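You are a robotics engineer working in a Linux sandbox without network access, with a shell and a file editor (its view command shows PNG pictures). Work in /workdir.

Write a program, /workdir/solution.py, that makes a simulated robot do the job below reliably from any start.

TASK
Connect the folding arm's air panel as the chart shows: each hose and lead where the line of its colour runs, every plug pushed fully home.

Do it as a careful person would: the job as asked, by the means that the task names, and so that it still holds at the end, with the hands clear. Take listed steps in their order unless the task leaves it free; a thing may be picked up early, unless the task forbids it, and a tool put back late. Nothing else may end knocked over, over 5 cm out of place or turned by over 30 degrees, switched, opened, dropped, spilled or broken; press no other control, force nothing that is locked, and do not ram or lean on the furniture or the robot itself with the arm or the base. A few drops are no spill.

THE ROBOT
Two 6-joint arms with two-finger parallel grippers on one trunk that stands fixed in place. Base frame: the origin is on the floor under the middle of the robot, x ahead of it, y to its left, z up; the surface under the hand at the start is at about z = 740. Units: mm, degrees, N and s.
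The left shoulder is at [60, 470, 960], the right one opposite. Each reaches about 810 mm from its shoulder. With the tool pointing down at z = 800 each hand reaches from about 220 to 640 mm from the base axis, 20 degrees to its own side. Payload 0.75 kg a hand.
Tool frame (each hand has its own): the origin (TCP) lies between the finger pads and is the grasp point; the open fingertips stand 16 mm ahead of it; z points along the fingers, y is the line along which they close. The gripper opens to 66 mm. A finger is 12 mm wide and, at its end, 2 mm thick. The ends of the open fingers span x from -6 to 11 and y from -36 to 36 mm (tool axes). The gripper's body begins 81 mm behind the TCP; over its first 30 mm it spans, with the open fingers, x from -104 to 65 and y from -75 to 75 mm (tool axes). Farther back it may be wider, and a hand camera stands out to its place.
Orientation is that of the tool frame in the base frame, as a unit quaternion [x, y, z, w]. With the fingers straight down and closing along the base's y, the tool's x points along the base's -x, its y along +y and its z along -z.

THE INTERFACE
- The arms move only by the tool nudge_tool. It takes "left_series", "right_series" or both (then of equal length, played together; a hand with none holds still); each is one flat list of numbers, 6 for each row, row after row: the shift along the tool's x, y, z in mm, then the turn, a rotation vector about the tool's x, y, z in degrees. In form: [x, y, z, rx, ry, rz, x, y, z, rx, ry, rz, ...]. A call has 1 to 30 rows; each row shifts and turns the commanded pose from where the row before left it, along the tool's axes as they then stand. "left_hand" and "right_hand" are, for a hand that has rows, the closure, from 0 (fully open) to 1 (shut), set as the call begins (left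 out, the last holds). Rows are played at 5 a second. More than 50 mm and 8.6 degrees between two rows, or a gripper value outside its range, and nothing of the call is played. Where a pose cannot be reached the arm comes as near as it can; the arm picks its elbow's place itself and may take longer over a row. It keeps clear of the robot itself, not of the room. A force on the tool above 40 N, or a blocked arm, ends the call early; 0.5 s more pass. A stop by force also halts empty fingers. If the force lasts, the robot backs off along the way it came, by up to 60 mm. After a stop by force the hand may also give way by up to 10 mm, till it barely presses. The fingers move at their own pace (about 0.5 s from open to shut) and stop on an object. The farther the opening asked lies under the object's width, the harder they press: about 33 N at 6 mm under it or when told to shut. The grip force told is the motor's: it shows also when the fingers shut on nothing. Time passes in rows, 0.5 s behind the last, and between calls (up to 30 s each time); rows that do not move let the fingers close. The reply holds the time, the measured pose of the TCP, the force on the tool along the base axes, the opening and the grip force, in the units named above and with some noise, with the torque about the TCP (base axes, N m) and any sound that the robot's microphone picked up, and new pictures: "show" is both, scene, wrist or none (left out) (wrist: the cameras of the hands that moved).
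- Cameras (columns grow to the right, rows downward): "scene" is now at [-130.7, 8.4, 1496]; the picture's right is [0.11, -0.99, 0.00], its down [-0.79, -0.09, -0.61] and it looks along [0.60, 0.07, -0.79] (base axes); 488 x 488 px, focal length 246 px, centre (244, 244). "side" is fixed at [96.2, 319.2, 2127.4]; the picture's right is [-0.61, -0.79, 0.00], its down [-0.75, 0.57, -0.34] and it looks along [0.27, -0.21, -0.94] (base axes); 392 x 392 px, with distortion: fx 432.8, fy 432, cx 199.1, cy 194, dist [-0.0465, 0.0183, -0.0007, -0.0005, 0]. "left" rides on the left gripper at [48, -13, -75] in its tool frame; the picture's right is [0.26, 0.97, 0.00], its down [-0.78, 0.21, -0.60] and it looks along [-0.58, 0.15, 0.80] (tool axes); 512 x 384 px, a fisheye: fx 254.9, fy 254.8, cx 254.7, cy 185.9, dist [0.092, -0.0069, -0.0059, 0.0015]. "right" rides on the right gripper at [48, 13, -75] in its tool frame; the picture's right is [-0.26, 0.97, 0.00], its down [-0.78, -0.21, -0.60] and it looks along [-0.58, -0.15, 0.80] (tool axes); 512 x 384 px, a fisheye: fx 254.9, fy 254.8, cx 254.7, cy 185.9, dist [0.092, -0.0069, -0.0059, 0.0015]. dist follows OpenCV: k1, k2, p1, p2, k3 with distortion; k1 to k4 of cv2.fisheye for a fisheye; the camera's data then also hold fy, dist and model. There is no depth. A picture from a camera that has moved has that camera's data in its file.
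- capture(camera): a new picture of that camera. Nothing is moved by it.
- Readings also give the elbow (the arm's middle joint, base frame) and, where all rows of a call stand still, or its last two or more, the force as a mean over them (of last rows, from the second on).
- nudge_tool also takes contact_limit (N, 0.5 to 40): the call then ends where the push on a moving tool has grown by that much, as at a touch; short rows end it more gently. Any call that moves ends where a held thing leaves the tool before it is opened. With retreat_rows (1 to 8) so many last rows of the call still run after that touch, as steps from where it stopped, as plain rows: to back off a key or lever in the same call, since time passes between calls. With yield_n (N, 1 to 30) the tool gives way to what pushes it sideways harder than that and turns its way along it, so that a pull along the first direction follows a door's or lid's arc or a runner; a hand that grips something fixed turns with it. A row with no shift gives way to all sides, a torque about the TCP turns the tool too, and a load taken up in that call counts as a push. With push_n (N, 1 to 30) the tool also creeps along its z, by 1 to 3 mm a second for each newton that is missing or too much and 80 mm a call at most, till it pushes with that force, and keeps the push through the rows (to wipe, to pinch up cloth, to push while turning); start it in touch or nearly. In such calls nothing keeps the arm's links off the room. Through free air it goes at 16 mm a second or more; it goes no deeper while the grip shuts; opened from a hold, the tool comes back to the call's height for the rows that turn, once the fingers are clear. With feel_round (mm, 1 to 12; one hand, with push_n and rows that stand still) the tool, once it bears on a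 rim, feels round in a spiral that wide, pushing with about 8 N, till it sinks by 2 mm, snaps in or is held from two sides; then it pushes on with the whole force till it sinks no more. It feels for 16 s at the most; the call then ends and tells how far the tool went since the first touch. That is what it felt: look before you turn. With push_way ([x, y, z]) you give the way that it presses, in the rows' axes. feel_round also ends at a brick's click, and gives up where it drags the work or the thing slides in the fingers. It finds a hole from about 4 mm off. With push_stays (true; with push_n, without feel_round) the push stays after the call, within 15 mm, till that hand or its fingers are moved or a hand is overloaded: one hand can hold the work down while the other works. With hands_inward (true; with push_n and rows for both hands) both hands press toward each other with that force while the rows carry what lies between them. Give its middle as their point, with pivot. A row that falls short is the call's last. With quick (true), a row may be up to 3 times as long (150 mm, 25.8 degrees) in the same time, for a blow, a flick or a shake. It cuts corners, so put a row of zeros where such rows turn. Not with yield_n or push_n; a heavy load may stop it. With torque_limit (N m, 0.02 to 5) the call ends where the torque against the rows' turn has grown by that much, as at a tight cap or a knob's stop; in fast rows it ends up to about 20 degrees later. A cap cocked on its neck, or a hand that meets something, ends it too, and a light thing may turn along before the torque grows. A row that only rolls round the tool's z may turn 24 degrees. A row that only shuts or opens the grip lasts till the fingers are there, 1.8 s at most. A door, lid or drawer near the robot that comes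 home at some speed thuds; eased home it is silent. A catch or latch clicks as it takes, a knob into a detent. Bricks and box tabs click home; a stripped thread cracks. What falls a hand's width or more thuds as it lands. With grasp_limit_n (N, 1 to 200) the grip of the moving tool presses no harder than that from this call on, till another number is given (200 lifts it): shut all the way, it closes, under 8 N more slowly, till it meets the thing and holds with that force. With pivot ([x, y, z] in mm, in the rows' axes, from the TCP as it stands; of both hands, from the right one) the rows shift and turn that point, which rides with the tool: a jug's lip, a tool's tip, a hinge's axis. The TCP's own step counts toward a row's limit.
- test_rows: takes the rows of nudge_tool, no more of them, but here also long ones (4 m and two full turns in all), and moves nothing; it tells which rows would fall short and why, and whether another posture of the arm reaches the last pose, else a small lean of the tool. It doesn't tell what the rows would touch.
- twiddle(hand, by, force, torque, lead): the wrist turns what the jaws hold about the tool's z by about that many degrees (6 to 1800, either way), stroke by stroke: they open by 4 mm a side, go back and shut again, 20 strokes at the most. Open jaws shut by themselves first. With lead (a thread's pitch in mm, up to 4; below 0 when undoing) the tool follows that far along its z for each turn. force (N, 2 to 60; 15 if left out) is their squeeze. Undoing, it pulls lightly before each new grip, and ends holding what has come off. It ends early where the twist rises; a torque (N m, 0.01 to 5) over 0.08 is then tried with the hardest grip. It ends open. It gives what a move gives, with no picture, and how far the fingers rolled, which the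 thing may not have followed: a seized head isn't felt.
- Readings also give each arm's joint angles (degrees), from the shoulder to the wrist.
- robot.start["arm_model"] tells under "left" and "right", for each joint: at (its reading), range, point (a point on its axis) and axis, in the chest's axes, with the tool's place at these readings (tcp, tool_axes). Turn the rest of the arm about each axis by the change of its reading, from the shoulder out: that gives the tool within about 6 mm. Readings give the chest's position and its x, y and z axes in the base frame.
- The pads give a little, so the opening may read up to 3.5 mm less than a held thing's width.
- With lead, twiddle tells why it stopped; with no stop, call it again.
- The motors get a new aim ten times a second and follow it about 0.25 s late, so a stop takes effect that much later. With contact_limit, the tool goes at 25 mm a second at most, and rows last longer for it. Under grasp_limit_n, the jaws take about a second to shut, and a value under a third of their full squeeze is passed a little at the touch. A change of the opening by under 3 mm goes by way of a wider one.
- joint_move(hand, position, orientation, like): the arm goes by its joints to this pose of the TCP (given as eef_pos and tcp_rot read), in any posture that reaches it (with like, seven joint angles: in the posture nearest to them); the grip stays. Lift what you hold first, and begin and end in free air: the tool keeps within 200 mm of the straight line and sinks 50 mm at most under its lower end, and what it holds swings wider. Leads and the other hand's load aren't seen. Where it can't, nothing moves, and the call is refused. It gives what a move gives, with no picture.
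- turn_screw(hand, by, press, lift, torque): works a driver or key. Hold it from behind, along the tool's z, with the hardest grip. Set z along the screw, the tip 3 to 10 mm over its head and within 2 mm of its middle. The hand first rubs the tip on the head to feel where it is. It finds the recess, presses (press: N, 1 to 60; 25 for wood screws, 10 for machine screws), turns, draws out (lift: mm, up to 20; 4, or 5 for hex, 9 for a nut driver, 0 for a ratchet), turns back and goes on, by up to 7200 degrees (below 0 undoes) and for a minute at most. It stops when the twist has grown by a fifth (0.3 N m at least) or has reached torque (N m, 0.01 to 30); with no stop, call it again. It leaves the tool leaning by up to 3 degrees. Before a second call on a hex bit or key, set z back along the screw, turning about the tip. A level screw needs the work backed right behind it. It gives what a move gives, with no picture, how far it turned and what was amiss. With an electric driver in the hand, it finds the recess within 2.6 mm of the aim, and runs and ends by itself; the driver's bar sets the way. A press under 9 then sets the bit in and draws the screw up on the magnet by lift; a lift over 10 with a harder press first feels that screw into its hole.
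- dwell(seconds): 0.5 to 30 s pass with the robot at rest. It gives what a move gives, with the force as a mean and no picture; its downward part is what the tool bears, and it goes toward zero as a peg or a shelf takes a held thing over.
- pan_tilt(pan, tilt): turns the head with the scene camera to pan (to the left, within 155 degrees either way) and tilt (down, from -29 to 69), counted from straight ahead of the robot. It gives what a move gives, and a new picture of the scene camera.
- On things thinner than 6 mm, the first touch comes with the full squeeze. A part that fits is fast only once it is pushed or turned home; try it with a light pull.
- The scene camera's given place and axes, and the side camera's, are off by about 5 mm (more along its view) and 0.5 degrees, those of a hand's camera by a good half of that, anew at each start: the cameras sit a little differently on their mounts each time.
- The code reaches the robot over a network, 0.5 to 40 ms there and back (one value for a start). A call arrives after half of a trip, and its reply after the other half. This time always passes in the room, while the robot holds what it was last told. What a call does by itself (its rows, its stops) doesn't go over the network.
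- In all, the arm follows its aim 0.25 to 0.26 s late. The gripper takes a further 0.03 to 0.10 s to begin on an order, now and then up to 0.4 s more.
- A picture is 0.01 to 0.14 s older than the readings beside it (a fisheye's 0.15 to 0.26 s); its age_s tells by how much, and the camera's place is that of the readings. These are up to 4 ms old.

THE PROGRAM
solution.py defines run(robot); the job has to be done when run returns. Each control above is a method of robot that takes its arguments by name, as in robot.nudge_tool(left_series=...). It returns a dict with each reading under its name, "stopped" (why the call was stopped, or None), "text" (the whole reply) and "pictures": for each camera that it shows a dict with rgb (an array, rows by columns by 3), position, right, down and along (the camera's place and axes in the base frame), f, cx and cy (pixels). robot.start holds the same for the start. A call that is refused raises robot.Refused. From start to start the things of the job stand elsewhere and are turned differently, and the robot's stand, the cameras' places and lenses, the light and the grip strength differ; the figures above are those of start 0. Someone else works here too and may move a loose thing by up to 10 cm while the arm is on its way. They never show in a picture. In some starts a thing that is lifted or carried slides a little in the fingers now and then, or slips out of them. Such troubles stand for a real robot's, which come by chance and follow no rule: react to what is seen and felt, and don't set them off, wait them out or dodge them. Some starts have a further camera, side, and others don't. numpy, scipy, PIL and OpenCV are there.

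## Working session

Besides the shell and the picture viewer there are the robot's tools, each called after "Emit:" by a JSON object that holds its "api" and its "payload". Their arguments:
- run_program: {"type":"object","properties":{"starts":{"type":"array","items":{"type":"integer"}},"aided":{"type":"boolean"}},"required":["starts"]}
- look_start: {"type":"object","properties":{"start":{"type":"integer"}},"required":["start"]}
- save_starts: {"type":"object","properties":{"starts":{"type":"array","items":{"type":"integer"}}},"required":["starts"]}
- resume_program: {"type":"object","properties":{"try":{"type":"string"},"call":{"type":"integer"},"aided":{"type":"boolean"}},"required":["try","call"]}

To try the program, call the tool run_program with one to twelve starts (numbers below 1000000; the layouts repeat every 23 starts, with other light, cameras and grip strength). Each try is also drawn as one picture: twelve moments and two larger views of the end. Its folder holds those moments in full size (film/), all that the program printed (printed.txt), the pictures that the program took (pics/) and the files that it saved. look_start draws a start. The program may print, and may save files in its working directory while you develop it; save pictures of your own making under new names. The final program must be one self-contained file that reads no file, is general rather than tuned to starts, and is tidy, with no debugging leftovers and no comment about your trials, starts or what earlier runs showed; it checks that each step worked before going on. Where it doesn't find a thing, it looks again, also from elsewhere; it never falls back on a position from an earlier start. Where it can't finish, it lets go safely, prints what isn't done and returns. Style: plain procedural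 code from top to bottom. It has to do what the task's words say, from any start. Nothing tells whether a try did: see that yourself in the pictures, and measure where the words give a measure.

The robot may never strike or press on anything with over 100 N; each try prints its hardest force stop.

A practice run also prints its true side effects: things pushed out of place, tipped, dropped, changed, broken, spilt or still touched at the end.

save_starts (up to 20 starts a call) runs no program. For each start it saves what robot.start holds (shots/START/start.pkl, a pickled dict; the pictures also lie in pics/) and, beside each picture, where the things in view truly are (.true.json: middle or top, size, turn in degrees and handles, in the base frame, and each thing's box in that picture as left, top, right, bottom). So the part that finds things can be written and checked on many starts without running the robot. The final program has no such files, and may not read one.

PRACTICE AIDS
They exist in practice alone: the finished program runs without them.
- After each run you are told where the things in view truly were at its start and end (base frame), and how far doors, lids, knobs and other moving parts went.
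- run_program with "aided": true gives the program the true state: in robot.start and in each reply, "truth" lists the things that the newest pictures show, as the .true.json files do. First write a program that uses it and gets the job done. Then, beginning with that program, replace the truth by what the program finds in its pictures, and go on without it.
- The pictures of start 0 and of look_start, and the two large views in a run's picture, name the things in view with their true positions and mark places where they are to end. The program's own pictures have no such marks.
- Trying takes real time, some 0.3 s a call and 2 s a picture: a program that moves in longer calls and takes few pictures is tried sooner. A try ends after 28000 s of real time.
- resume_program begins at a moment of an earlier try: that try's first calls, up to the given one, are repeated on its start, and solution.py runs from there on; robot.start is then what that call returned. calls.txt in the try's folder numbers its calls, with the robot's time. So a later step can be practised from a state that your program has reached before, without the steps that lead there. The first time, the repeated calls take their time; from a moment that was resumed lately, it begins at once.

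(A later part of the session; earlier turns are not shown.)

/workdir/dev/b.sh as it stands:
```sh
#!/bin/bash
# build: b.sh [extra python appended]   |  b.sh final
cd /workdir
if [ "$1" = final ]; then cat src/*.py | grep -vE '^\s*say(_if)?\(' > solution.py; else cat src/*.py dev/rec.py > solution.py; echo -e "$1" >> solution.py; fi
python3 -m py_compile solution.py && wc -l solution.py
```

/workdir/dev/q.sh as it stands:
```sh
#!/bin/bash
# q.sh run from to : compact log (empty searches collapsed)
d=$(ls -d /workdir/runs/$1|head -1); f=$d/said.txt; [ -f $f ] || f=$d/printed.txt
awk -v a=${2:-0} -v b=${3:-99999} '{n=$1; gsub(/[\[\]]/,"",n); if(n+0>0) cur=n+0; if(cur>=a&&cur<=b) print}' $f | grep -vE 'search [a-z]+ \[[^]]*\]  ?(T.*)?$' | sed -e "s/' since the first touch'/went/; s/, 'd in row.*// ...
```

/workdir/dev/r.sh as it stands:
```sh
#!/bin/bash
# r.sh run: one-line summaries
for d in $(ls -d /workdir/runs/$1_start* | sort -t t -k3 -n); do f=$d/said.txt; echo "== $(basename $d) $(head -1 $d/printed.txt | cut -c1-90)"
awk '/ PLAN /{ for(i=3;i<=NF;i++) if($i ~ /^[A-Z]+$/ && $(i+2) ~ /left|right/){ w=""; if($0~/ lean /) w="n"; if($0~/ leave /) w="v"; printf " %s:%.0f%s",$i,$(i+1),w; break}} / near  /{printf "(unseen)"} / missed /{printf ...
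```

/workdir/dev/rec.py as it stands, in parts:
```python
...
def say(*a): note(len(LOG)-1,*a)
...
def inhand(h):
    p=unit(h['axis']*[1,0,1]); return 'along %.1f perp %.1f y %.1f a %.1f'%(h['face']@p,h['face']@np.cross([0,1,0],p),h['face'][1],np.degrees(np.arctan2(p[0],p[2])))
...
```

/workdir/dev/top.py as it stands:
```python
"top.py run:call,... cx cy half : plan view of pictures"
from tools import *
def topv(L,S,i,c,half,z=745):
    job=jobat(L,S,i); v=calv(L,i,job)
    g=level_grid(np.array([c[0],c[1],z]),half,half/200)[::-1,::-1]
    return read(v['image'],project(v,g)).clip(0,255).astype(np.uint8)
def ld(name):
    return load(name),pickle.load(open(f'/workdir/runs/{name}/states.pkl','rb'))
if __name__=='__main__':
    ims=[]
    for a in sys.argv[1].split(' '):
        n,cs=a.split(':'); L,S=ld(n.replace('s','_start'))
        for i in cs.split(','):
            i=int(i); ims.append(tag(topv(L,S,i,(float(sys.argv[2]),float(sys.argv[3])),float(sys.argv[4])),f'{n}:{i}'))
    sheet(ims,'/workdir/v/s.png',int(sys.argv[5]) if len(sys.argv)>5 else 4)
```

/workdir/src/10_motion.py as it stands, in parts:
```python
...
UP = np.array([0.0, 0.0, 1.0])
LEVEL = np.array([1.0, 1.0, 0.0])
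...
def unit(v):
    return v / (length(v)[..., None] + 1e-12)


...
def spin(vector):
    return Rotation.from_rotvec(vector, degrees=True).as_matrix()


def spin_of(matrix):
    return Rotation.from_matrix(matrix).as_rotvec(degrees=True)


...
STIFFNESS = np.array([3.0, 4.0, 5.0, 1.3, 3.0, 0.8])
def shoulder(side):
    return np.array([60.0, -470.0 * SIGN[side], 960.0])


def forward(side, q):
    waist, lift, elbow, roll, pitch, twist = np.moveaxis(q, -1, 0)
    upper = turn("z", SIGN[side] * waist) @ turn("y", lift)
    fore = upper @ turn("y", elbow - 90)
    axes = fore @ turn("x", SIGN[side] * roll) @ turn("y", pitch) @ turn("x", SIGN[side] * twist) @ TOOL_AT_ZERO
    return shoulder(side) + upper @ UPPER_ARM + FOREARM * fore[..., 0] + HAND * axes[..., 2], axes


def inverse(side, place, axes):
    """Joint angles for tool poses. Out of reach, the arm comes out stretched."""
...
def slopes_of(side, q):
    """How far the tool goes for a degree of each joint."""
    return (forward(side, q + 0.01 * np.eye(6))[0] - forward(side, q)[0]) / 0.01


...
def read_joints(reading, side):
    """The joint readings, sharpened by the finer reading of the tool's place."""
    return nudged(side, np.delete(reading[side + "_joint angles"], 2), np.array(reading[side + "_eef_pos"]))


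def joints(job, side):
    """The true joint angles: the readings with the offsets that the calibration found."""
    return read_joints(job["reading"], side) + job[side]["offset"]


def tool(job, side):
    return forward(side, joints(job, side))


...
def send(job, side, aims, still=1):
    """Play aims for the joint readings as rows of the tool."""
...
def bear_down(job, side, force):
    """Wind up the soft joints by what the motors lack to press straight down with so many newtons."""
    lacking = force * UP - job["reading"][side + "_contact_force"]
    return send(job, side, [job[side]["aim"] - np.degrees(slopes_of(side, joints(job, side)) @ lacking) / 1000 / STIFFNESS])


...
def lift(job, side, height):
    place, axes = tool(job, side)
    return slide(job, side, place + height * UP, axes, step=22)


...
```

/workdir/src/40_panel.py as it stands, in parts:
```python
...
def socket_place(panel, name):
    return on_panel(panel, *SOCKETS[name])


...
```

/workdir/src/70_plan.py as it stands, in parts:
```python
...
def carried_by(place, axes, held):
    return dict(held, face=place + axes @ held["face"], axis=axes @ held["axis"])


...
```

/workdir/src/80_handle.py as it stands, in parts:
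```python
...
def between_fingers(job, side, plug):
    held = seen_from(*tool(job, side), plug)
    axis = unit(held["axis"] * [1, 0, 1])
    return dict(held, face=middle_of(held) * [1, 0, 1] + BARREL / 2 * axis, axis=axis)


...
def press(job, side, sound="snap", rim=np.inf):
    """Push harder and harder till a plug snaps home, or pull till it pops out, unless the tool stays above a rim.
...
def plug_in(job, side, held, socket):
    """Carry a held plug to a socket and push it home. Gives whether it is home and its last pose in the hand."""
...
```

```bash
cd /workdir; mkdir -p old/v8 && cp src/*.py old/v8/; dev/r.sh 021 | cut -c1-400
```

```text
== 021_start2 All ten plugs are home.
 SW:4. HOME:16. B:2. UP:25. DOWN:3. A:5. COIL:2. ARM:2 ARM:11 ARM:3. OUT:1. P:3. CHECK
== 021_start5 All ten plugs are home.
 SW:14 SW:21. HOME:36v HOME:10. B:2. UP:5. DOWN:3. A:10. COIL:3. ARM:4... OUT:1. P:4. CHECK
== 021_start6 All ten plugs are home.
 SW:4. HOME:27. B:2. UP:10. DOWN:3. A:12!(pop). COIL:3 COIL:2. ARM:2 ARM:9 ARM:2 ARM:8. OUT:2. P:3. CHECK{'DOWN'} DOWN:11. CHECK
== 021_start7 All ten plugs are home.
 SW:4. HOME:16. B:2. UP:17. DOWN:3. A:3. COIL:2. ARM:2... OUT:1. P:3. CHECK
== 021_start8 All ten plugs are home.
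 SW:3. HOME:14 HOME:17. B:2.. UP:12 UP:3. DOWN:3. A:4. COIL:4. ARM:3. OUT:2. P:3. CHECK
== 021_start10 All ten plugs are home.
 SW:7. HOME:16. B:3. UP:17n UP:22n UP:17n UP:21n UP:17n UP:5. DOWN:3. A:3... COIL:2. ARM:4. OUT:1!. P:12. CHECK
== 021_start15 Not done: the red plug in A.
 SW:5. HOME:38v HOME:26n HOME:9 HOME:10 HOME:3 HOME:15 HOME:3 stand(pop) REDO. HOME:38v HOME:28n HOME:3 HOME:17 HOME:2 HOME:13 HOME:3 HOME:21n. B:2. UP:6. DOWN:13. stand! A:20n(unseen) A:19(unseen) A:13(unseen) A:14(unseen) A:20n A:26n(unseen) stand! REDO. COIL:3. ARM:2. OUT:2. P:4. CHECK stand! stand! CHECK
== 021_start17 All ten plugs are home.
 SW:8. HOME:30n HOME:7. B:2. UP:25. DOWN:3. A:9. COIL:2. ARM:2. OUT:2 OUT:1(slip) stand OUT:1. P:2. CHECK
== 021_start20 All ten plugs are home.
 SW:4. HOME:10. B:4. UP:18. DOWN:3. A:4. COIL:6. ARM:4... OUT:2. P:10 P:11. CHECK
== 021_start22 All ten plugs are home.
 SW:8. HOME:34v HOME:20n. B:2. UP:18 UP:19n....... UP:5. DOWN:4. A:10. COIL:13. ARM:2. OUT:2. P:22n(unseen) P:10. CHECK
```

```bash
cd /workdir; dev/q.sh 021_start15 46 330 140 | grep -vE "socket|dab|push|settle" | cut -c1-135 | head -120
```

```text
47 search yellow [617. 201. 740.] yel594.1,190.2,746.5 h-66 r0 s0.52 yel637.6,209.4,746.9 h-66 r1 s0.51 T600,189,746/90 T644,208,746/90
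47 PLAN yel637.6,209.4,746.9 h-66 r1 s0.51 SW 4.8 left (0, 0, 37) straight None t 80.8
50 near yel640.0,206.7,746.5 h-67 r1 s0.87 T600,189,746/90 T644,208,746/90
52 over yel640.1,206.9,746.4 h-67 r-0 s0.84
55 down [ 0.4 0.2 -2.8] F[-8. 2. 5.]
58 held along 23.9 perp -4.2 y 0.5 a 53.0 s0.81 o11.5 T642,209,789/90 Ta54
58 plug in SW left cost 3.1 4.0
58 trail [608.2 272.8 0. ] 18.0 0.13948017892089218 0.31637290222771985
64 held along 23.3 perp -4.3 y -0.8 a 52.5 s0.76 o11.5 T581,44,848/0
66 held along 22.8 perp -4.4 y -0.9 a 52.8 s0.75 o11.5 T581,42,825/1
 [73] None {'heard': 'snap'}
79 search yellow [600. 213. 740.] yel586.9,219.9,745.9 h-91 r1 s0.48 T595,220,746/90 T579,44,799/3
79 PLAN yel586.9,219.9,745.9 h-91 r1 s0.48 HOME 38.3 left (0, 0, 5) leave yel328.1,-0.5,746.4 h-165 r0 s0.00 t 128.8
81 near yel590.9,218.2,746.1 h-88 r3 s0.61 T595,220,746/90 T579,44,799/3
83 over yel591.0,216.8,746.4 h-88 r0 s0.61
86 down [ 1.6 2.5 -2.2] F[ 8. -4. 9.]
89 held along 19.9 perp -6.1 y 0.2 a 85.3 s0.76 o11.5 T593,218,791/90 Ta86
92 set down [ 0. -1.8 3.1] F[-7. 12. 11.] T335,-3,747/89 T579,44,799/2
97 search yellow [330. 0. 740.] yel334.1,-10.0,751.7 h-164 r23 s0.62 T339,-13,752/64 T579,44,799/2
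97 PLAN yel334.1,-10.0,751.7 h-164 r23 s0.62 HOME 26.5 right (0, 0, -10) lean yel370.0,-18.0,746.4 h90 r0 s0.00 t 156.6
101 near yel331.3,-15.9,745.5 h-145 r-2 s0.60 T339,-13,752/64 T579,44,799/2
101 PLAN yel331.3,-15.9,745.5 h-145 r-2 s0.60 HOME 9.4 right (-38, 0, 22) straight None t 166.9
103 near yel330.3,-15.5,748.7 h-141 r-36 s0.79 T339,-13,752/64 T579,44,799/2
105 search yellow [332. -14. 740.] yel332.9,-17.1,746.8 h-138 r-2 s0.59 T339,-13,752/64 T579,44,799/2
105 PLAN yel332.9,-17.1,746.8 h-138 r-2 s0.59 HOME 10.3 right (-38, 0, 22) straight None t 172.5
107 near yel330.3,-15.5,749.4 h-141 r-36 s0.76 T339,-13,752/64 T579,44,799/2
107 PLAN yel330.3,-15.5,749.4 h-141 r-36 s0.76 HOME 2.6 right (0, 0, 45) straight None t 176.1
109 near yel332.6,-16.3,746.4 h-145 r1 s0.54 T339,-13,752/64 T579,44,799/2
111 search yellow [334. -15. 740.] yel332.7,-16.9,746.8 h-138 r-1 s0.57 T339,-13,752/64 T579,44,799/2
111 PLAN yel332.7,-16.9,746.8 h-138 r-1 s0.57 HOME 15.1 right (-38, -12, 22) straight None t 181.5
113 near yel329.6,-15.3,744.4 h-142 r-27 s0.70 T339,-13,752/64 T579,44,799/2
113 PLAN yel329.6,-15.3,744.4 h-142 r-27 s0.70 HOME 3.3 right (0, 0, 29) straight None t 185.7
115 near yel333.6,-15.0,746.5 h-147 r3 s0.56 T339,-13,752/64 T579,44,799/2
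115 STANDING yellow SW left 0.0 2.0 T339,-13,752/64 T579,44,799/2
123 gripped 11.5 F[-9. 9. 2.]
 [128] None {'heard': 'pop'}
129 REDO yellow SW pop 11.2
130 plug in SW left cost 2.0 0.0
130 trail [528.3 270. 0. ] 18.0 0.06769406191524599 0.2192404918599925
135 held along 27.5 perp -4.6 y -0.7 a 48.8 s0.76 o11.2 T576,45,847/4
137 held along 27.4 perp -4.4 y -0.7 a 48.9 s0.79 o11.2 T579,43,822/0
 [144] None {'heard': 'snap'}
150 search yellow [541. 211. 740.] yel488.9,167.5,745.8 h-130 r-2 s0.63 T496,167,747/90 T580,43,798/1
150 PLAN yel488.9,167.5,745.8 h-130 r-2 s0.63 HOME 38.0 left (0, 0, 5) leave yel328.1,-0.5,746.4 h-165 r0 s0.00 t 240.1
152 near yel490.0,166.5,745.6 h-129 r3 s0.69 T496,167,747/90 T580,43,798/1
154 over yel489.9,165.9,748.0 h-128 r9 s0.68
157 down [-0.7 -0.1 -1.9] F[-0. 0. 5.]
160 held along 24.0 perp -6.4 y -0.8 a 79.1 s0.66 o11.5 T491,168,791/91 Ta78
163 set down [ 1.9 -1. 3. ] F[-1. 0. 9.] T336,-2,747/89 T580,43,798/1
168 search yellow [330. 0. 740.] yel330.1,0.4,757.6 h-165 r24 s0.64 T336,-4,752/63 T580,43,798/1
168 PLAN yel330.1,0.4,757.6 h-165 r24 s0.64 HOME 27.5 right (0, 0, -10) lean yel370.0,-18.0,746.4 h90 r0 s0.00 t 265.3
172 near yel328.6,-6.0,746.7 h-146 r-30 s0.74 T336,-4,752/63 T580,43,798/1
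172 PLAN yel328.6,-6.0,746.7 h-146 r-30 s0.74 HOME 3.2 right (0, 0, 29) straight None t 275.5
174 near yel330.0,-6.1,745.4 h-151 r3 s0.63 T336,-4,752/63 T580,43,798/1
176 search yellow [332. -5. 740.] yel330.1,-6.4,746.5 h-147 r-1 s0.60 T336,-4,752/63 T580,43,798/1
176 PLAN yel330.1,-6.4,746.5 h-147 r-1 s0.60 HOME 17.3 right (-38, 0, 22) straight None t 281.1
178 near yel326.3,-6.8,746.6 h-142 r-47 s0.55 T336,-4,752/63 T580,43,798/1
178 PLAN yel326.3,-6.8,746.6 h-142 r-47 s0.55 HOME 1.5 right (0, 0, 45) straight None t 285.1
180 near yel330.6,-6.3,745.9 h-150 r0 s0.65 T336,-4,752/63 T580,43,798/1
182 search yellow [332. -5. 740.] yel329.3,-7.1,746.7 h-147 r-1 s0.60 T336,-4,752/63 T580,43,798/1
182 PLAN yel329.3,-7.1,746.7 h-147 r-1 s0.60 HOME 13.1 right (-20, -12, 22) straight None t 291.8
184 near yel326.8,-6.1,748.8 h-147 r-27 s0.72 T336,-4,752/63 T580,43,798/1
184 PLAN yel326.8,-6.1,748.8 h-147 r-27 s0.72 HOME 3.4 right (0, 0, 29) straight None t 295.6
186 near yel330.0,-6.6,746.2 h-151 r4 s0.60 T336,-4,752/63 T580,43,798/1
188 search yellow [332. -6. 740.] yel329.4,-6.7,746.6 h-148 r-1 s0.57 T336,-4,752/63 T580,43,798/1
188 PLAN yel329.4,-6.7,746.6 h-148 r-1 s0.57 HOME 20.6 right (20, 0, 5) lean yel350.0,22.0,746.4 h90 r0 s0.00 t 301.2
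190 near yel329.8,-6.1,746.3 h-148 r3 s0.56 T336,-4,752/63 T580,43,798/1
192 over yel329.3,-6.0,747.8 h-148 r9 s0.58
195 down [-1.4 -0.7 2.5] F[-6. -9. 2.]
198 held along 27.3 perp -4.3 y 1.5 a 53.7 s0.72 o11.5 T337,-4,800/65 Ta52
202 set down [1.4 3.2 5.3] F[-2. -6. 10.] T354,22,754/89 T580,43,798/0
205 held along 28.2 perp -2.6 y -0.9 a 52.3 s0.86 o12.2 T356,22,755/98 Ta52
205 held along 28.2 perp -2.7 y -0.9 a 52.6 s0.87 o12.2 T356,22,755/98 Ta52
208 held along 28.1 perp -2.4 y -0.9 a 52.5 s0.86 o11.5 T355,19,798/98 Ta52
208 plug in HOME right cost 1.2 -8.0
210 held along 27.4 perp -1.1 y 1.1 a 52.8 s0.87 o11.5 T578,-148,850/2
212 held along 27.2 perp -1.2 y 0.9 a 52.4 s0.79 o11.5 T581,-156,821/2
 [219] None {'heard': 'snap'}
225 search green [ 286. -264. 740.] gre264.6,-269.3,746.6 h111 r0 s0.81 gre308.5,-252.0,747.4 h111 r0 s0.81 T271,-267,747/90 T316,-249,
225 PLAN gre264.6,-269.3,746.6 h111 r0 s0.81 B 1.5 right (0, 0, 37) straight None t 352.3
227 near gre264.8,-265.8,745.3 h112 r-1 s0.79 T271,-267,747/90 T316,-249,747/90
230 over gre264.8,-265.8,747.4 h112 r0 s0.74
233 down [-1. -2. 0.2] F[-0. -2. 7.]
236 held along 24.0 perp -9.1 y -0.9 a 54.4 s0.78 o13.4 T271,-266,797/90 Ta54
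236 plug in B right cost 1.2 100.0
236 trail [238.4 -44. 0. ] 108.0 0.08654346926365822 0.21737433147634533
242 held along 22.7 perp -10.3 y 0.7 a 54.3 s0.69 o13.4 T457,-126,847/2
244 held along 22.5 perp -10.6 y 0.5 a 54.4 s0.71 o13.4 T459,-123,820/1
 [252] None {'heard': 'snap'}
262 search green [290. 0. 740.] gre281.4,107.6,748.2 h121 r-1 s0.66 T458,-124,796/1 T284,105,748/90
262 PLAN gre281.4,107.6,748.2 h121 r-1 s0.66 UP 5.8 right (0, 0, 37) straight None t 408.7
266 near gre277.2,108.0,747.0 h121 r0 s0.81 T458,-124,796/1 T284,105,748/90
268 over gre277.5,105.8,747.4 h121 r0 s0.79
271 down [-0.7 -0.3 2.2] F[-1. -2. 4.]
274 held along 24.6 perp -9.9 y -0.9 a 53.4 s0.76 o13.4 T286,102,789/89 Ta52
274 plug in UP right cost 3.9 8.0
276 held along 23.1 perp -9.1 y 0.8 a 53.6 s0.64 o13.4 T578,-10,853/0
278 held along 22.7 perp -8.9 y 0.6 a 53.7 s0.77 o13.4 T581,-14,828/1
 [285] None {'heard': 'snap'}
293 search red [489. 265. 740.] red493.7,195.8,747.4 h103 r2 s0.76 red456.2,175.7,747.3 h129 r1 s0.67 T499,193,748/90 T461,173,748/90
293 PLAN red456.2,175.7,747.3 h129 r1 s0.67 DOWN 12.6 left (-38, 0, 22) straight None t 454.0
295 near red458.4,173.8,748.4 h129 r0 s0.79 T499,193,748/90 T461,173,748/90
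297 over red457.9,173.8,749.4 h129 r1 s0.76
300 down [-0.6 1.4 -2.2] F[-6. 6. 5.]
303 held along 26.2 perp -4.2 y -0.3 a 65.5 s0.81 o13.4 T465,177,797/88 Ta65
303 plug in DOWN left cost 9.5 -28.0
303 trail [516.3 324.2 0. ] 18.0 0.134865851836865 0.31141051318491486
308 held along 27.0 perp -4.8 y -0.8 a 65.9 s0.80 o13.4 T583,98,856/0
310 held along 26.9 perp -5.1 y -0.7 a 65.8 s0.86 o13.4 T582,101,825/1
 [319] None {'heard': 'snap'}
```

```bash
cd /workdir; dev/q.sh 021_start15 320 700 140 | awk '/PLAN (bla|blu)/{skip=1} /CHECK/{skip=0} !skip' | grep -vE "socket|dab|settle|search" | sed 's/ T5[78].,\(9.\|10.\),79./ /' | cut -c1-125 | head -90
```

```text
337 STANDING red DOWN left 4.0 1.4 T555,68,782/43 /1
342 gripped 13.4 F[-10. 8. 3.]
343 push 9 13.2 [-2.2, 1.1, -4.1] 
344 push 13 13.4 [-5.0, 2.5, -9.7] 
345 push 16 13.7 [0.9, -1.2, -12.4] 
346 push 19 15.3 [-3.5, 1.6, -13.9] 
347 push 22 16.6 [0.2, -2.7, -17.3] 
 [348] the arm was blocked; the commanded pose is now the measured one {'d in row 2 (left hand)': 'the arm was blocked; the c
348 push 25 20.5 [-0.7, 1.3, 1.1] 
350 push 9 20.2 [2.8, -5.6, 5.8] 
351 push 13 19.3 [-3.1, 4.3, 11.2] 
352 push 16 17.8 [2.5, -2.6, 16.6] 
353 push 19 17.4 [3.8, -3.7, 16.4] 
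354 push 22 16.2 [0.7, 1.5, 20.2] 
355 push 25 12.5 [-1.2, -1.2, 26.0] 
356 push 28 12.5 [-2.5, 3.6, 27.8] 
357 push 31 12.2 [2.5, -3.6, 30.3] 
358 push 33 12.0 [0.2, 0.5, 31.1] 
369 PLAN red544.1,75.7,788.0 h118 r-23 s0.68 A 19.7 left (-38, 0, 5) lean red551.9,220.5,747.4 h15 r0 s0.00 t 558.7
371 near T555,68,782/42 /2
385 PLAN red544.8,75.2,786.7 h118 r-25 s0.63 A 18.8 left (-38, -12, 22) straight None t 583.4
387 near T555,68,782/42 /2
389 PLAN red545.2,74.7,785.5 h118 r-31 s0.56 A 12.7 left (-38, 0, 22) straight None t 590.6
391 near T555,68,782/42 /2
393 PLAN red546.2,73.5,785.0 h121 r-29 s0.61 A 14.5 left (-20, -12, 22) straight None t 597.5
395 near T555,68,782/42 /2
409 PLAN red542.2,77.5,787.9 h119 r-25 s0.68 A 19.9 left (0, -12, 5) lean red551.9,220.5,747.4 h15 r0 s0.00 t 621.0
411 near red547.9,71.1,787.3 h126 r-8 s0.54 T555,68,782/42 /2
411 PLAN red547.9,71.1,787.3 h126 r-8 s0.54 A 25.9 left (-20, -12, -10) lean red531.7,241.0,747.4 h30 r0 s0.00 t 624.0
413 near T555,68,782/42 /2
413 STANDING red DOWN left 4.0 1.4 T555,68,782/42 /2
418 gripped 13.4 F[-8. 7. 3.]
419 push 9 12.4 [-5.0, 1.3, -4.7] 
420 push 13 13.8 [-0.6, -0.6, -10.2] 
421 push 16 14.3 [-3.6, 5.5, -11.5] 
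422 push 19 14.5 [1.4, -4.0, -13.0] 
423 push 22 20.9 [-4.0, 1.8, -11.8] 
 [424] the arm was blocked; the commanded pose is now the measured one {'heard': 'pop'
424 push 25 35.6 [-1.3, 1.9, 0.1] pop
425 REDO red DOWN pop 13.4
426 plug in DOWN left cost 1.3 4.0
426 trail [443.9 290.5 0. ] 18.0 0.06060052086086094 0.22066625454248873
432 held along 29.2 perp -4.1 y -0.8 a 54.4 s0.83 o13.4 T577,103,851/10
434 held along 29.2 perp -4.3 y -0.5 a 54.4 s0.83 o13.4 T580,100,828/0
439 push 9 19.2 [4.4, -4.5, 4.6] 
440 push 13 16.9 [4.3, -2.6, 10.5] 
 [441] None {'heard': 'snap'}
441 push 16 12.6 [3.3, -1.0, 12.7] snap
589 CHECK set() False
603 STANDING red DOWN left -4.0 1.6 T554,69,768/28 /2
609 gripped 13.4 F[-6. 5. 2.]
610 push 9 12.0 [-2.1, 0.7, -6.0] 
611 push 13 12.1 [-1.8, -0.4, -9.3] 
612 push 16 12.7 [-2.0, 0.4, -12.9] 
613 push 19 13.3 [-5.3, 5.4, -13.4] 
614 push 22 14.1 [-3.5, 2.3, -13.8] 
615 push 25 17.6 [-2.3, 1.1, -15.9] 
 [616] the arm was blocked; the commanded pose is now the measured one {'d in row 1 (left hand)': 'the arm was blocked; the c
616 push 28 18.2 [-1.0, 0.7, 2.2] 
618 push 9 18.0 [1.4, -1.8, 8.3] 
619 push 13 17.8 [1.5, -1.8, 10.1] 
620 push 16 16.4 [2.1, 0.3, 13.9] 
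621 push 19 15.4 [2.9, -2.2, 16.6] 
622 push 22 11.5 [2.3, -0.4, 18.5] 
623 push 25 11.2 [4.5, -5.5, 25.9] 
624 push 28 11.1 [1.6, -1.0, 25.0] 
625 push 31 11.0 [1.0, 0.9, 30.4] 
626 push 33 10.7 [0.3, -1.4, 35.3] 
645 STANDING red DOWN left -4.0 1.6 T541,88,761/55 /1
651 gripped 13.4 F[ 5. -5. -0.]
652 push 9 12.1 [-1.1, -0.6, -7.1] 
653 push 13 12.5 [-4.7, 2.7, -9.4] 
654 push 16 13.0 [-2.0, 1.3, -11.2] 
655 push 19 13.9 [3.2, -5.0, -14.2] 
 [656] the arm was blocked; the commanded pose is now the measured one {'d in row 2 (left hand)': 'the arm was blocked; the c
656 push 22 14.2 [-1.3, 1.7, 2.8] 
658 push 9 14.0 [6.4, -6.4, 7.9] 
659 push 13 13.5 [1.8, -0.4, 9.8] 
660 push 16 12.4 [3.1, -0.9, 11.0] 
661 push 19 11.6 [1.5, 0.7, 19.7] 
662 push 22 11.5 [-1.1, -0.2, 20.7] 
663 push 25 11.4 [-0.4, -1.6, 25.4] 
664 push 28 11.3 [2.3, -0.8, 27.7] 
665 push 31 11.2 [0.9, -1.4, 31.3] 
666 push 33 11.2 [-1.8, 0.6, 32.1] 
693 ring ARM 0.52
693 CHECK set() False
```

```bash
cd /workdir/dev; cat > t39.py <<'E'
from top import *
np.set_printoptions(precision=1,suppress=True,linewidth=170)
L,S=ld('021_start15'); side='left'
for i in list(range(651,657))+list(range(418,424))+list(range(662,667)):
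    r=L[i][2]; q=read_joints(r,side); F=np.array(r[side+'_contact_force']); M=np.array(r[side+'_torque'])
    p,a=forward(side,q); P,A=forward(side,q+0.01*np.eye(6)); Jv=np.degrees((P-p)/0.01)/1000; Jw=spin_of(A@a.T)/0.01
    aim=S[i][side]['aim']
    print(i,'lag',aim-q,'K*lag',(aim-q)*STIFFNESS,'tau',-(Jv@F+Jw@M),'d',forward(side,aim)[0]-p)
print(L[656][2]['text'][:400])
E
python3 t39.py
```

```text
651 lag [-0.1 -4.2 -0.7 -1.7 -0.7  0.6] K*lag [ -0.3 -16.7  -3.5  -2.2  -2.    0.5] tau [-0.1  1.4  2.5  0.5  1.   0. ] d [11.8 -9.4 53.3]
652 lag [ 0.1 -5.1 -1.1 -1.8 -0.8  0.4] K*lag [  0.4 -20.3  -5.6  -2.3  -2.3   0.3] tau [-0.6 -4.8 -3.  -0.8 -0.3  0. ] d [ 12.8 -14.   66.4]
653 lag [ 0.2 -5.9 -1.2 -1.8 -0.6  0.5] K*lag [  0.7 -23.6  -6.2  -2.4  -1.8   0.4] tau [-0.3 -6.9 -5.3 -1.2 -0.9 -0. ] d [ 13.2 -15.6  76.6]
654 lag [ 0.3 -7.  -1.7 -2.  -0.6  0.4] K*lag [  0.8 -28.   -8.3  -2.6  -1.7   0.3] tau [-0.1 -7.6 -5.  -1.1 -0.5  0.1] d [ 15.4 -17.7  92.3]
655 lag [ 0.7 -8.4 -2.8 -1.6 -0.8 -0.4] K*lag [  2.  -33.4 -13.9  -2.1  -2.4  -0.3] tau [-1.2 -8.5 -3.9 -1.   0.4  0. ] d [ 15.9 -26.4 115.3]
656 lag [-0.1 -0.4 -0.1 -0.1  0.1  0. ] K*lag [-0.4 -1.4 -0.4 -0.1  0.3  0. ] tau [ 0.4  1.6  0.5  0.2 -0.2 -0. ] d [1.9 0.6 4.5]
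418 lag [-0.1 -2.2 -0.7 -0.8  0.4  0.3] K*lag [-0.2 -8.8 -3.4 -1.   1.3  0.2] tau [ 0.3  0.4 -2.1 -0.4 -1.6  0.1] d [ 7.3 -3.6 29.3]
419 lag [ 0.3 -3.3 -1.  -1.1  0.5  0.4] K*lag [  1.  -13.2  -4.8  -1.5   1.4   0.3] tau [-1.2 -3.7 -3.  -0.9 -0.5  0.1] d [ 7.7 -9.5 44.1]
420 lag [ 0.4 -4.2 -1.1 -1.5 -0.1  0.3] K*lag [  1.2 -16.9  -5.5  -2.   -0.3   0.2] tau [-0.5 -6.4 -3.7 -1.  -0.1  0. ] d [  9.6 -13.3  56. ]
421 lag [-0.1 -5.1 -1.2 -1.9  0.3  1. ] K*lag [ -0.3 -20.4  -6.2  -2.4   0.9   0.8] tau [ 1.4 -8.1 -5.9 -1.3 -1.2  0.1] d [14.5 -8.5 67.3]
422 lag [ 0.4 -6.6 -2.1 -2.5  0.   0.5] K*lag [  1.3 -26.6 -10.4  -3.2   0.    0.4] tau [-1.5 -7.8 -3.7 -1.4  0.6  0. ] d [ 15.7 -17.8  91.5]
423 lag [ 0.5 -8.5 -2.1 -2.4 -0.6  1. ] K*lag [  1.4 -33.9 -10.4  -3.1  -1.8   0.8] tau [-0.4 -8.4 -5.8 -1.7 -0.9  0.1] d [ 15.6 -20.4 112.9]
662 lag [-0.2  4.6  1.5  1.8  0.2 -0.5] K*lag [-0.6 18.5  7.5  2.4  0.6 -0.4] tau [-0.5 13.   7.5  1.5  0.6 -0.1] d [-17.9  18.  -60.9]
663 lag [ 0.1  5.   1.6  2.1  0.1 -0.5] K*lag [ 0.3 19.9  8.1  2.8  0.3 -0.4] tau [-0.9 16.3  9.7  1.9  0.8 -0.1] d [-21.7  16.4 -65.7]
664 lag [-0.   5.4  1.7  2.2  0.1 -0.7] K*lag [-0.1 21.6  8.7  2.8  0.3 -0.6] tau [ 0.5 17.9 10.9  2.3  0.7 -0.1] d [-22.5  19.  -70.8]
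665 lag [ 0.1  5.6  1.7  2.3  0.  -0.8] K*lag [ 0.3 22.5  8.5  3.   0.  -0.6] tau [-0.3 20.1 12.1  2.6  0.9 -0.1] d [-23.9  18.2 -73. ]
666 lag [ 0.2  0.7 -0.5  0.6 -0.1 -1. ] K*lag [ 0.6  2.7 -2.5  0.7 -0.3 -0.8] tau [-0.3 20.  11.3  2.4  0.5 -0. ] d [-1.4 -2.8 -5. ]
t: 960.5
left_eef_pos: [575.5, 104.2, 815.5]
left_tcp_rot: [0.026, 0.922, -0.015, 0.385]
left_contact_force: [-1.3, 1.7, 2.8]
left_torque: [-0.12, -0.12, -0.05]
left_opening: 13.4
left_grasp_force: 33.0
left_joint angles: [43.6, 48.0, 0.0, 74.2, -56.3, 33.1, 82.5]
left_elbow: [249.9, 289.2, 1115.8]
right_eef_pos: [335.6, -461.7, 1000.4]
right_tcp_rot: [-0.005, 0.999, 0.034, 0.016]
right_contact_fo
```

```bash
cd /workdir/dev; cat > x2.py <<'E'
def exp(job):
    global trail,let_go
    trail=let_go=lambda *a:None
    side='left'; col='red'; socket='DOWN'; job['home'].discard(socket)
    held=between_fingers(job,side,{"colour":col,"face":socket_place(job['panel'],socket),"axis":-UP})
    for name,vec,radial in (('twist',[0,0,8],0),('hold',[0,0,0],0),('rock',[0,3,0],0),('roll',[3,0,0],0),('twist+r',[0,0,8],7),('twist',[0,0,12],0),('rock',[0,5,0],0),('hold+r',[0,0,0],7)):
        job['heard']=''; z0=tool(job,side)[0][2]
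        for f in (-10,-15,-16): 
            lack=f*UP-radial*unit((shoulder(side)-tool(job,side)[0])*LEVEL)-job['reading'][side+'_contact_force']
            send(job,side,[job[side]['aim']-np.degrees(slopes_of(side,joints(job,side))@lack)/1000/STIFFNESS])
        q=joints(job,side); p,r=tool(job,side); face=carried_by(p,r,held)['face']; aim=job[side]['aim']
        ds=[inverse(side,face+spin(k*np.array(vec,float))@(p-face),spin(k*np.array(vec,float))@r)-q for k in (1,-1)]
        log=[]
        for k in range(6):
            if 'pop' in job['heard']: break
            stop=send(job,side,[aim+ds[0],aim+ds[1],aim]); log.append('%.1f/%.0f'%(tool(job,side)[0][2]-z0,job['reading'][side+'_contact_force'][2])+('!' if stop else ''))
            if stop: break
        say('PULL',name,vec,'pop' in job['heard'],log,'lead %.0f'%(forward(side,aim)[0]-p)[2])
        if 'pop' in job['heard']: lift(job,side,30); home,held=plug_in(job,side,held,socket); say('PULL again',home,inhand(held))
        else: bear_down(job,side,0); press(job,side)
RESUME=('021_start15',342,exp)
E
./b.sh "$(cat x2.py)"
```

```text
1549 solution.py
```

Emit:
{"api": "resume_program", "payload": {"try": "021_start15", "call": 342, "aided": true}}

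```text
start 15: the program ran to its end; ended at 720 s after 162 calls; force stops 1, the hardest at 50 N; side effects: ap red hose b is still touched; picture: runs/022_start15/film.png
truly, at the start (base frame, mm): blue hose middle [446.0, 332.0, 743.0]; blue hose plug middle [391.0, 234.0, 747.0], turned 157.0 degrees; blue hose plug middle [437.0, 220.0, 747.0], turned 158.0 degrees; red hose middle [534.0, 366.0, 743.0]; red hose plug middle [493.0, 261.0, 747.0], turned 6.0 degrees; red hose plug middle [540.0, 253.0, 747.0], turned 1.0 degrees; green hose middle [334.0, -360.0, 743.0]; green hose plug middle [271.0, -267.0, 747.0], turned 25.0 degrees; green hose plug middle [316.0, -249.0, 747.0], turned 31.0 degrees; black lead middle [600.0, -438.0, 743.0]; black lead plug middle [554.0, -337.0, 746.0], turned 20.0 degrees; black lead plug middle [601.0, -327.0, 746.0], turned 28.0 degrees; yellow lead middle [580.0, 298.0, 744.0]; yellow lead plug middle [600.0, 189.0, 746.0], turned -157.0 degrees; yellow lead plug middle [644.0, 208.0, 746.0], turned -158.0 degrees
truly, at the end (base frame, mm): blue hose middle [446.0, 334.0, 743.0]; blue hose plug middle [391.0, 234.0, 747.0], turned 154.0 degrees; blue hose plug middle [432.0, 224.0, 747.0], turned 159.0 degrees; red hose middle [565.0, 16.0, 806.0]; red hose plug middle [545.0, 84.0, 752.0], turned 3.0 degrees; red hose plug middle [529.0, 121.0, 764.0], turned -40.0 degrees; green hose middle [532.0, -66.0, 805.0]; green hose plug middle [458.0, -124.0, 796.0], turned 103.0 degrees; green hose plug middle [580.0, -14.0, 796.0], turned -94.0 degrees; black lead middle [600.0, -438.0, 743.0]; black lead plug middle [554.0, -337.0, 746.0], turned 20.0 degrees; black lead plug middle [601.0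, -327.0, 746.0], turned 28.0 degrees; yellow lead middle [569.0, -25.0, 812.0]; yellow lead plug middle [579.0, -153.0, 799.0], turned 156.0 degrees; yellow lead plug middle [580.0, 43.0, 798.0], turned -176.0 degrees; chart middle [798.0, -134.0, 873.0], turned -107.0 degrees
real 198 sim 719.9 1, the hardest at 50 N
```

```bash
cd /workdir; grep -E "PULL|limit|blocked|left the" runs/022_start15/said.txt | cut -c1-160
```

```text
4 PULL twist [0, 0, 8] True ['40.8/-0'] lead 57
17 PULL again True along 28.4 perp -5.9 y -0.5 a 51.6
26 PULL hold [0, 0, 0] False ['3.0/-12', '3.8/-12', '4.9/-9', '5.9/-8', '6.8/-8', '7.6/-7'] lead 59
41 PULL rock [0, 3, 0] True ['22.8/-4'] lead 59
54 PULL again True along 28.0 perp -6.6 y -0.2 a 60.3
59 PULL roll [3, 0, 0] True ['7.7/-8', '30.5/-3'] lead 62
73 PULL again True along 27.4 perp -8.0 y -0.3 a 64.6
77 PULL twist+r [0, 0, 8] True ['21.0/-2'] lead 57
94 PULL again True along 27.4 perp -8.1 y -0.3 a 63.4
   [98]  the force on the tool passed its limit at 50 N (the readings are from {'heard': 'pop', ' in row 29 (left hand)': 'the force on the tool passed its limi
98 PULL twist [0, 0, 12] True ['-48.5/5!'] lead 63
122 PULL again False along 23.8 perp -1.8 y 1.3 a 58.2
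131 PULL rock [0, 5, 0] False ['78.1/-2', '78.9/-3', '79.2/-3', '80.9/-2', '82.8/-2', '81.6/-2'] lead 43
151 PULL hold+r [0, 0, 0] False ['34.9/-3', '35.7/-3', '36.5/-4', '37.2/-3', '38.0/-4', '38.6/-3'] lead 37
```

```bash
cd /workdir; cat > dev/w.sh <<'E'
#!/bin/bash
# w.sh run 'regex for first line' count [skip regex]
/workdir/dev/q.sh $1 0 99999 200 | grep -vE "${4:-socket|settle|push|search}" | grep -m1 -A$3 -E "$2" | sed -E 's/ T[0-9]+,-?[0-9]+,(79[5-9]|800)\/[0-4]( |$)/ /g; s/ None t.*//; s/\{.d in row.*//; s/\{. in row.*//' | cut -c1-125
E
chmod +x dev/w.sh; dev/w.sh 021_start6 "PLAN.* A " 12; echo; dev/w.sh 021_start10 "PLAN.* UP " 24; echo; dev/w.sh 021_start6 "PLAN.* ARM " 12
```

```text
201 PLAN red724.7,365.1,746.9 h26 r-2 s0.59 A 12.5 left (-38, -12, 37) straight
201 travel left [ 4. 49. 69. 35. 24. 149.] 23 room 7
204 near red724.3,360.7,748.6 h27 r-0 s0.81 T717,356,747/90 
208 over red723.4,361.4,748.9 h27 r0 s0.81
211 down [0.3 0.6 0. ] F[-6. 0. 6.]
214 held along 17.8 perp -9.9 y 0.7 a 47.1 s0.68 o13.4 T710,354,791/92 Ta48
 [216] the force on the tool passed its limit at 40 N (the readings are from 
 [217] None {'heard': 'pop'}
225 set down [ 1.6 -0.3 1.9] F[-8. 3. 8.] T605,377,748/86 T605,329,748/90
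228 held along 18.5 perp -7.1 y -0.0 a 42.9 s0.70 o14.8 T604,374,747/90 Ta42
228 held along 18.5 perp -7.1 y -0.0 a 42.8 s0.70 o14.8 T604,374,747/90 Ta42
229 caged F[ 6. -1. 0.]
232 held along 21.4 perp -5.2 y 0.3 a 43.5 s0.75 o13.8 T600,371,791/89 Ta43

143 PLAN gre358.6,7.3,747.7 h160 r0 s0.59 UP 17.3 left (0, 0, 5) lean gre329.5,-21.9,747.4 h-105 r0 s0.00 t 230.4
145 near gre355.7,8.4,754.1 h164 r19 s0.63 T358,7,753/67
145 PLAN gre355.7,8.4,754.1 h164 r19 s0.63 UP 22.1 left (0, 0, -10) lean gre289.0,-1.7,747.4 h-120 r0 s0.00 t 233.2
147 near gre354.9,9.2,751.8 h162 r-22 s0.81 T358,7,753/67
149 PLAN gre356.3,11.0,748.2 h160 r0 s0.69 UP 16.7 left (0, 0, 5) lean gre329.5,-21.9,747.4 h-105 r0 s0.00 t 237.9
151 near gre355.7,8.5,753.4 h164 r17 s0.63 T358,7,753/67
151 PLAN gre355.7,8.5,753.4 h164 r17 s0.63 UP 21.1 left (0, 0, -10) lean gre289.0,-1.7,747.4 h-120 r0 s0.00 t 240.6
153 near gre355.2,9.1,751.9 h162 r-21 s0.80 T358,7,753/67
155 PLAN gre356.0,12.0,748.7 h159 r0 s0.76 UP 16.6 left (0, 0, 5) lean gre329.5,-21.9,747.4 h-105 r0 s0.00 t 245.3
157 near gre356.2,8.4,750.0 h163 r3 s0.53 T358,7,753/67
159 over gre355.0,8.6,754.2 h163 r1 s0.54
162 down [ 3.1 -2.3 -6.1] F[-1. 3. 2.]
165 held along 16.5 perp -0.4 y -0.8 a 60.5 s0.70 o13.6 T358,9,800/67 Ta60
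168 set down [ 0.5 -1.9 6.4] F[-6. 10. 12.] T331,-25,752/90
171 held along 17.6 perp -0.8 y -0.1 a 59.5 s0.78 o14.6 T336,-17,756/106 Ta60
171 held along 17.6 perp -0.8 y -0.1 a 59.5 s0.78 o14.6 T336,-17,756/106 Ta60
172 caged F[ 3. -4. -4.]
175 held along 21.0 perp -7.5 y 0.2 a 28.6 s0.43 o13.6 T340,-4,798/86 Ta40
175 plug in UP left cost 3.8 -4.0
177 held along 13.6 perp -7.2 y -0.0 a 39.1 s0.70 o13.6 T581,84,857/11
181 set down [ 1.1 -0.9 2.3] F[-4. 5. 7.] T333,-45,748/87
188 PLAN gre344.3,-39.7,747.5 h-112 r-1 s0.74 UP 4.6 left (20, 0, 37) straight
192 near gre344.1,-41.0,747.8 h-113 r0 s0.83 T346,-39,747/90
194 over gre344.7,-39.0,748.1 h-113 r0 s0.84
197 down [-0.5 -0.2 -2. ] F[-0. 2. 6.]

285 PLAN bla457.0,-197.9,751.8 h-90 r-40 s0.82 ARM 1.8 right (0, 0, 45) straight
287 near bla460.6,-197.0,746.6 h-97 r4 s0.62 T451,-195,752/66
287 PLAN bla460.6,-197.0,746.6 h-97 r4 s0.62 ARM 9.3 right (-20, 0, 22) straight
289 near bla460.2,-197.6,751.0 h-96 r-24 s0.88 T451,-195,752/66
291 PLAN bla459.0,-197.3,751.4 h-93 r-35 s0.78 ARM 2.2 right (0, 0, 37) straight
293 near bla460.8,-196.7,746.9 h-99 r2 s0.61 T451,-195,752/66
293 PLAN bla460.8,-196.7,746.9 h-99 r2 s0.61 ARM 8.3 right (-20, 0, 22) straight
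295 near bla460.4,-198.4,747.8 h-98 r-2 s0.52 T451,-195,752/66
297 over bla459.6,-197.3,750.7 h-97 r-23 s0.88
300 down [ 1.8 0.5 -2.1] F[ 1. -1. 5.]
303 held along 20.8 perp -3.8 y -1.0 a 65.9 s0.74 o11.7 T451,-199,800/67 Ta66
303 plug in ARM right cost 3.9 60.0
305 held along 20.4 perp -3.6 y -0.9 a 66.3 s0.71 o11.7 T583,-92,854/2
```

```bash
cd /workdir; dev/w.sh 021_start22 "PLAN.* UP " 22 "settle|push|search"; echo; dev/w.sh 021_start7 "plug in ARM" 22 "settle|search|push (9|13)";  dev/w.sh 021_start10 "plug in A " 22 "settle|search|push (9|13)"
```

```text
176 PLAN gre388.0,-114.7,747.1 h-116 r1 s0.57 UP 17.9 left (20, 12, 37) straight
180 near gre387.5,-113.8,747.3 h-119 r1 s0.77 T384,-114,748/90
180 PLAN gre387.5,-113.8,747.3 h-119 r1 s0.77 UP 18.8 right (0, 0, 5) lean gre349.5,-78.1,747.4 h105 r0 s0.00 t 299.3
184 near gre387.4,-113.1,745.1 h-118 r-4 s0.69 T384,-114,748/90
186 over gre386.5,-114.2,747.4 h-119 r-0 s0.71
189 down [ 0.2 -0.7 -0.8] F[-2. -2. 5.]
192 held along 18.5 perp -9.0 y 0.7 a 85.4 s0.66 o13.6 T380,-116,792/91 Ta86
195 set down [-0.4 -0.6 -1.5] F[ 1. 2. 11.] T346,-77,747/91
198 held along 24.6 perp -5.2 y -0.2 a 57.9 s0.71 o14.6 T346,-79,751/105 Ta58
198 held along 24.5 perp -5.2 y -0.2 a 58.1 s0.71 o14.6 T346,-79,751/105 Ta58
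201 held along 24.5 perp -4.0 y 0.1 a 56.7 s0.71 o13.6 T344,-82,796/105 Ta58
201 plug in UP right cost 5.2 8.0
203 held along 23.6 perp -4.8 y 1.3 a 57.5 s0.66 o13.6 T579,-10,852/2
203 socket [-0.3 -0.3 -0. ] 1 False
205 held along 23.2 perp -4.6 y 1.6 a 59.7 s0.61 o13.6 T580,-14,823/1
205 socket [ 0.1 -1.6 -2.3] 3 True
208 dab [-0.5 -0.9 1.3]
216 held along 23.2 perp -4.8 y 1.7 a 60.3 s0.70 o13.6 T580,-18,812/1
216 socket [-0.6 -1.2 -1.8] 3 True
219 dab [0.1 1.1 5.1]
227 held along 23.2 perp -4.5 y 1.4 a 59.9 s0.66 o13.6 T579,-15,819/2
227 socket [-1.5 -0.9 -2.3] 3 True
230 dab [-0.3 0.4 2.5]

274 plug in ARM right cost 1.9 64.0
276 held along 24.0 perp -9.0 y 0.7 a 52.9 s0.52 o11.5 T580,-94,851/3
276 socket [ 0.6 -0.4 -1.6] 2 False
278 held along 24.4 perp -9.0 y -0.0 a 52.8 s0.50 o11.5 T580,-94,824/1
278 socket [-1. -0.2 -1.8] 2 False
281 dab [-0.6 0.3 1. ]
285 push 16 11.0 [-2.2, -2.8, 17.9] 
286 push 19 10.9 [0.8, 1.7, 19.1] 
287 push 22 10.8 [2.1, 0.6, 20.9] 
288 push 25 10.8 [1.0, 0.8, 24.6] 
289 push 28 10.7 [3.7, 2.2, 26.1] 
290 push 31 10.7 [-0.7, 0.1, 29.5] 
291 push 33 10.6 [-1.2, -0.2, 33.7] 
295 held along 24.1 perp -9.1 y 0.7 a 53.8 s0.58 o11.5 T581,-96,819/1
295 socket [-1.6 -1.2 -1.4] 3 True
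298 dab [-0.6 -0.2 3.3]
302 push 16 15.8 [0.7, 1.7, 16.7] 
306 held along 24.1 perp -9.1 y 1.0 a 53.2 s0.61 o11.5 T580,-96,821/1
306 socket [-0.9 -0.9 -1.9] 2 True
309 dab [ 0.7 -0.5 3.9]
313 push 16 11.3 [3.5, 4.0, 13.4] 
 [314] None {'heard': 'snap'}
314 push 19 7.2 [5.7, 2.9, 16.2] snap
273 plug in A left cost 2.0 -8.0
275 held along 22.4 perp -5.2 y -0.2 a 60.6 s0.71 o13.6 T459,23,851/0
275 socket [-0.4 1.1 -1.2] 2 False
277 held along 22.0 perp -4.8 y -0.6 a 60.5 s0.72 o13.6 T458,24,823/0
277 socket [-0.8 1. -1.7] 3 True
280 dab [0.3 0.3 2.1]
284 push 16 18.5 [0.1, -1.5, 17.3] 
288 held along 21.9 perp -4.7 y -0.5 a 60.8 s0.72 o13.6 T457,26,820/1
288 socket [-0.7 1.7 -1.1] 3 True
291 dab [0.2 0.5 2.4]
295 push 16 18.6 [-2.0, 2.4, 15.5] 
299 held along 22.1 perp -4.5 y -0.2 a 60.5 s0.77 o13.6 T458,25,822/1
299 socket [-1. 1.6 -1.6] 3 True
302 dab [ 0.7 -1.1 2.7]
306 push 16 10.5 [3.1, -3.9, 13.6] 
307 push 19 10.0 [3.6, -0.4, 16.9] 
308 push 22 8.9 [3.3, -5.0, 18.2] 
 [309] None {'heard': 'snap'}
309 push 25 5.4 [7.5, -6.1, 19.1] snap
317 PLAN bla554.2,-198.7,746.9 h98 r-1 s0.94 COIL 2.2 right (0, 0, 37) straight
319 near bla554.4,-196.9,746.3 h99 r-1 s0.82 T512,-206,746/90 T559,-199,746/90
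321 over bla554.6,-197.0,746.4 h99 r-0 s0.64
324 down [-0.5 0.3 0.8] F[-2. -0. 6.]
```

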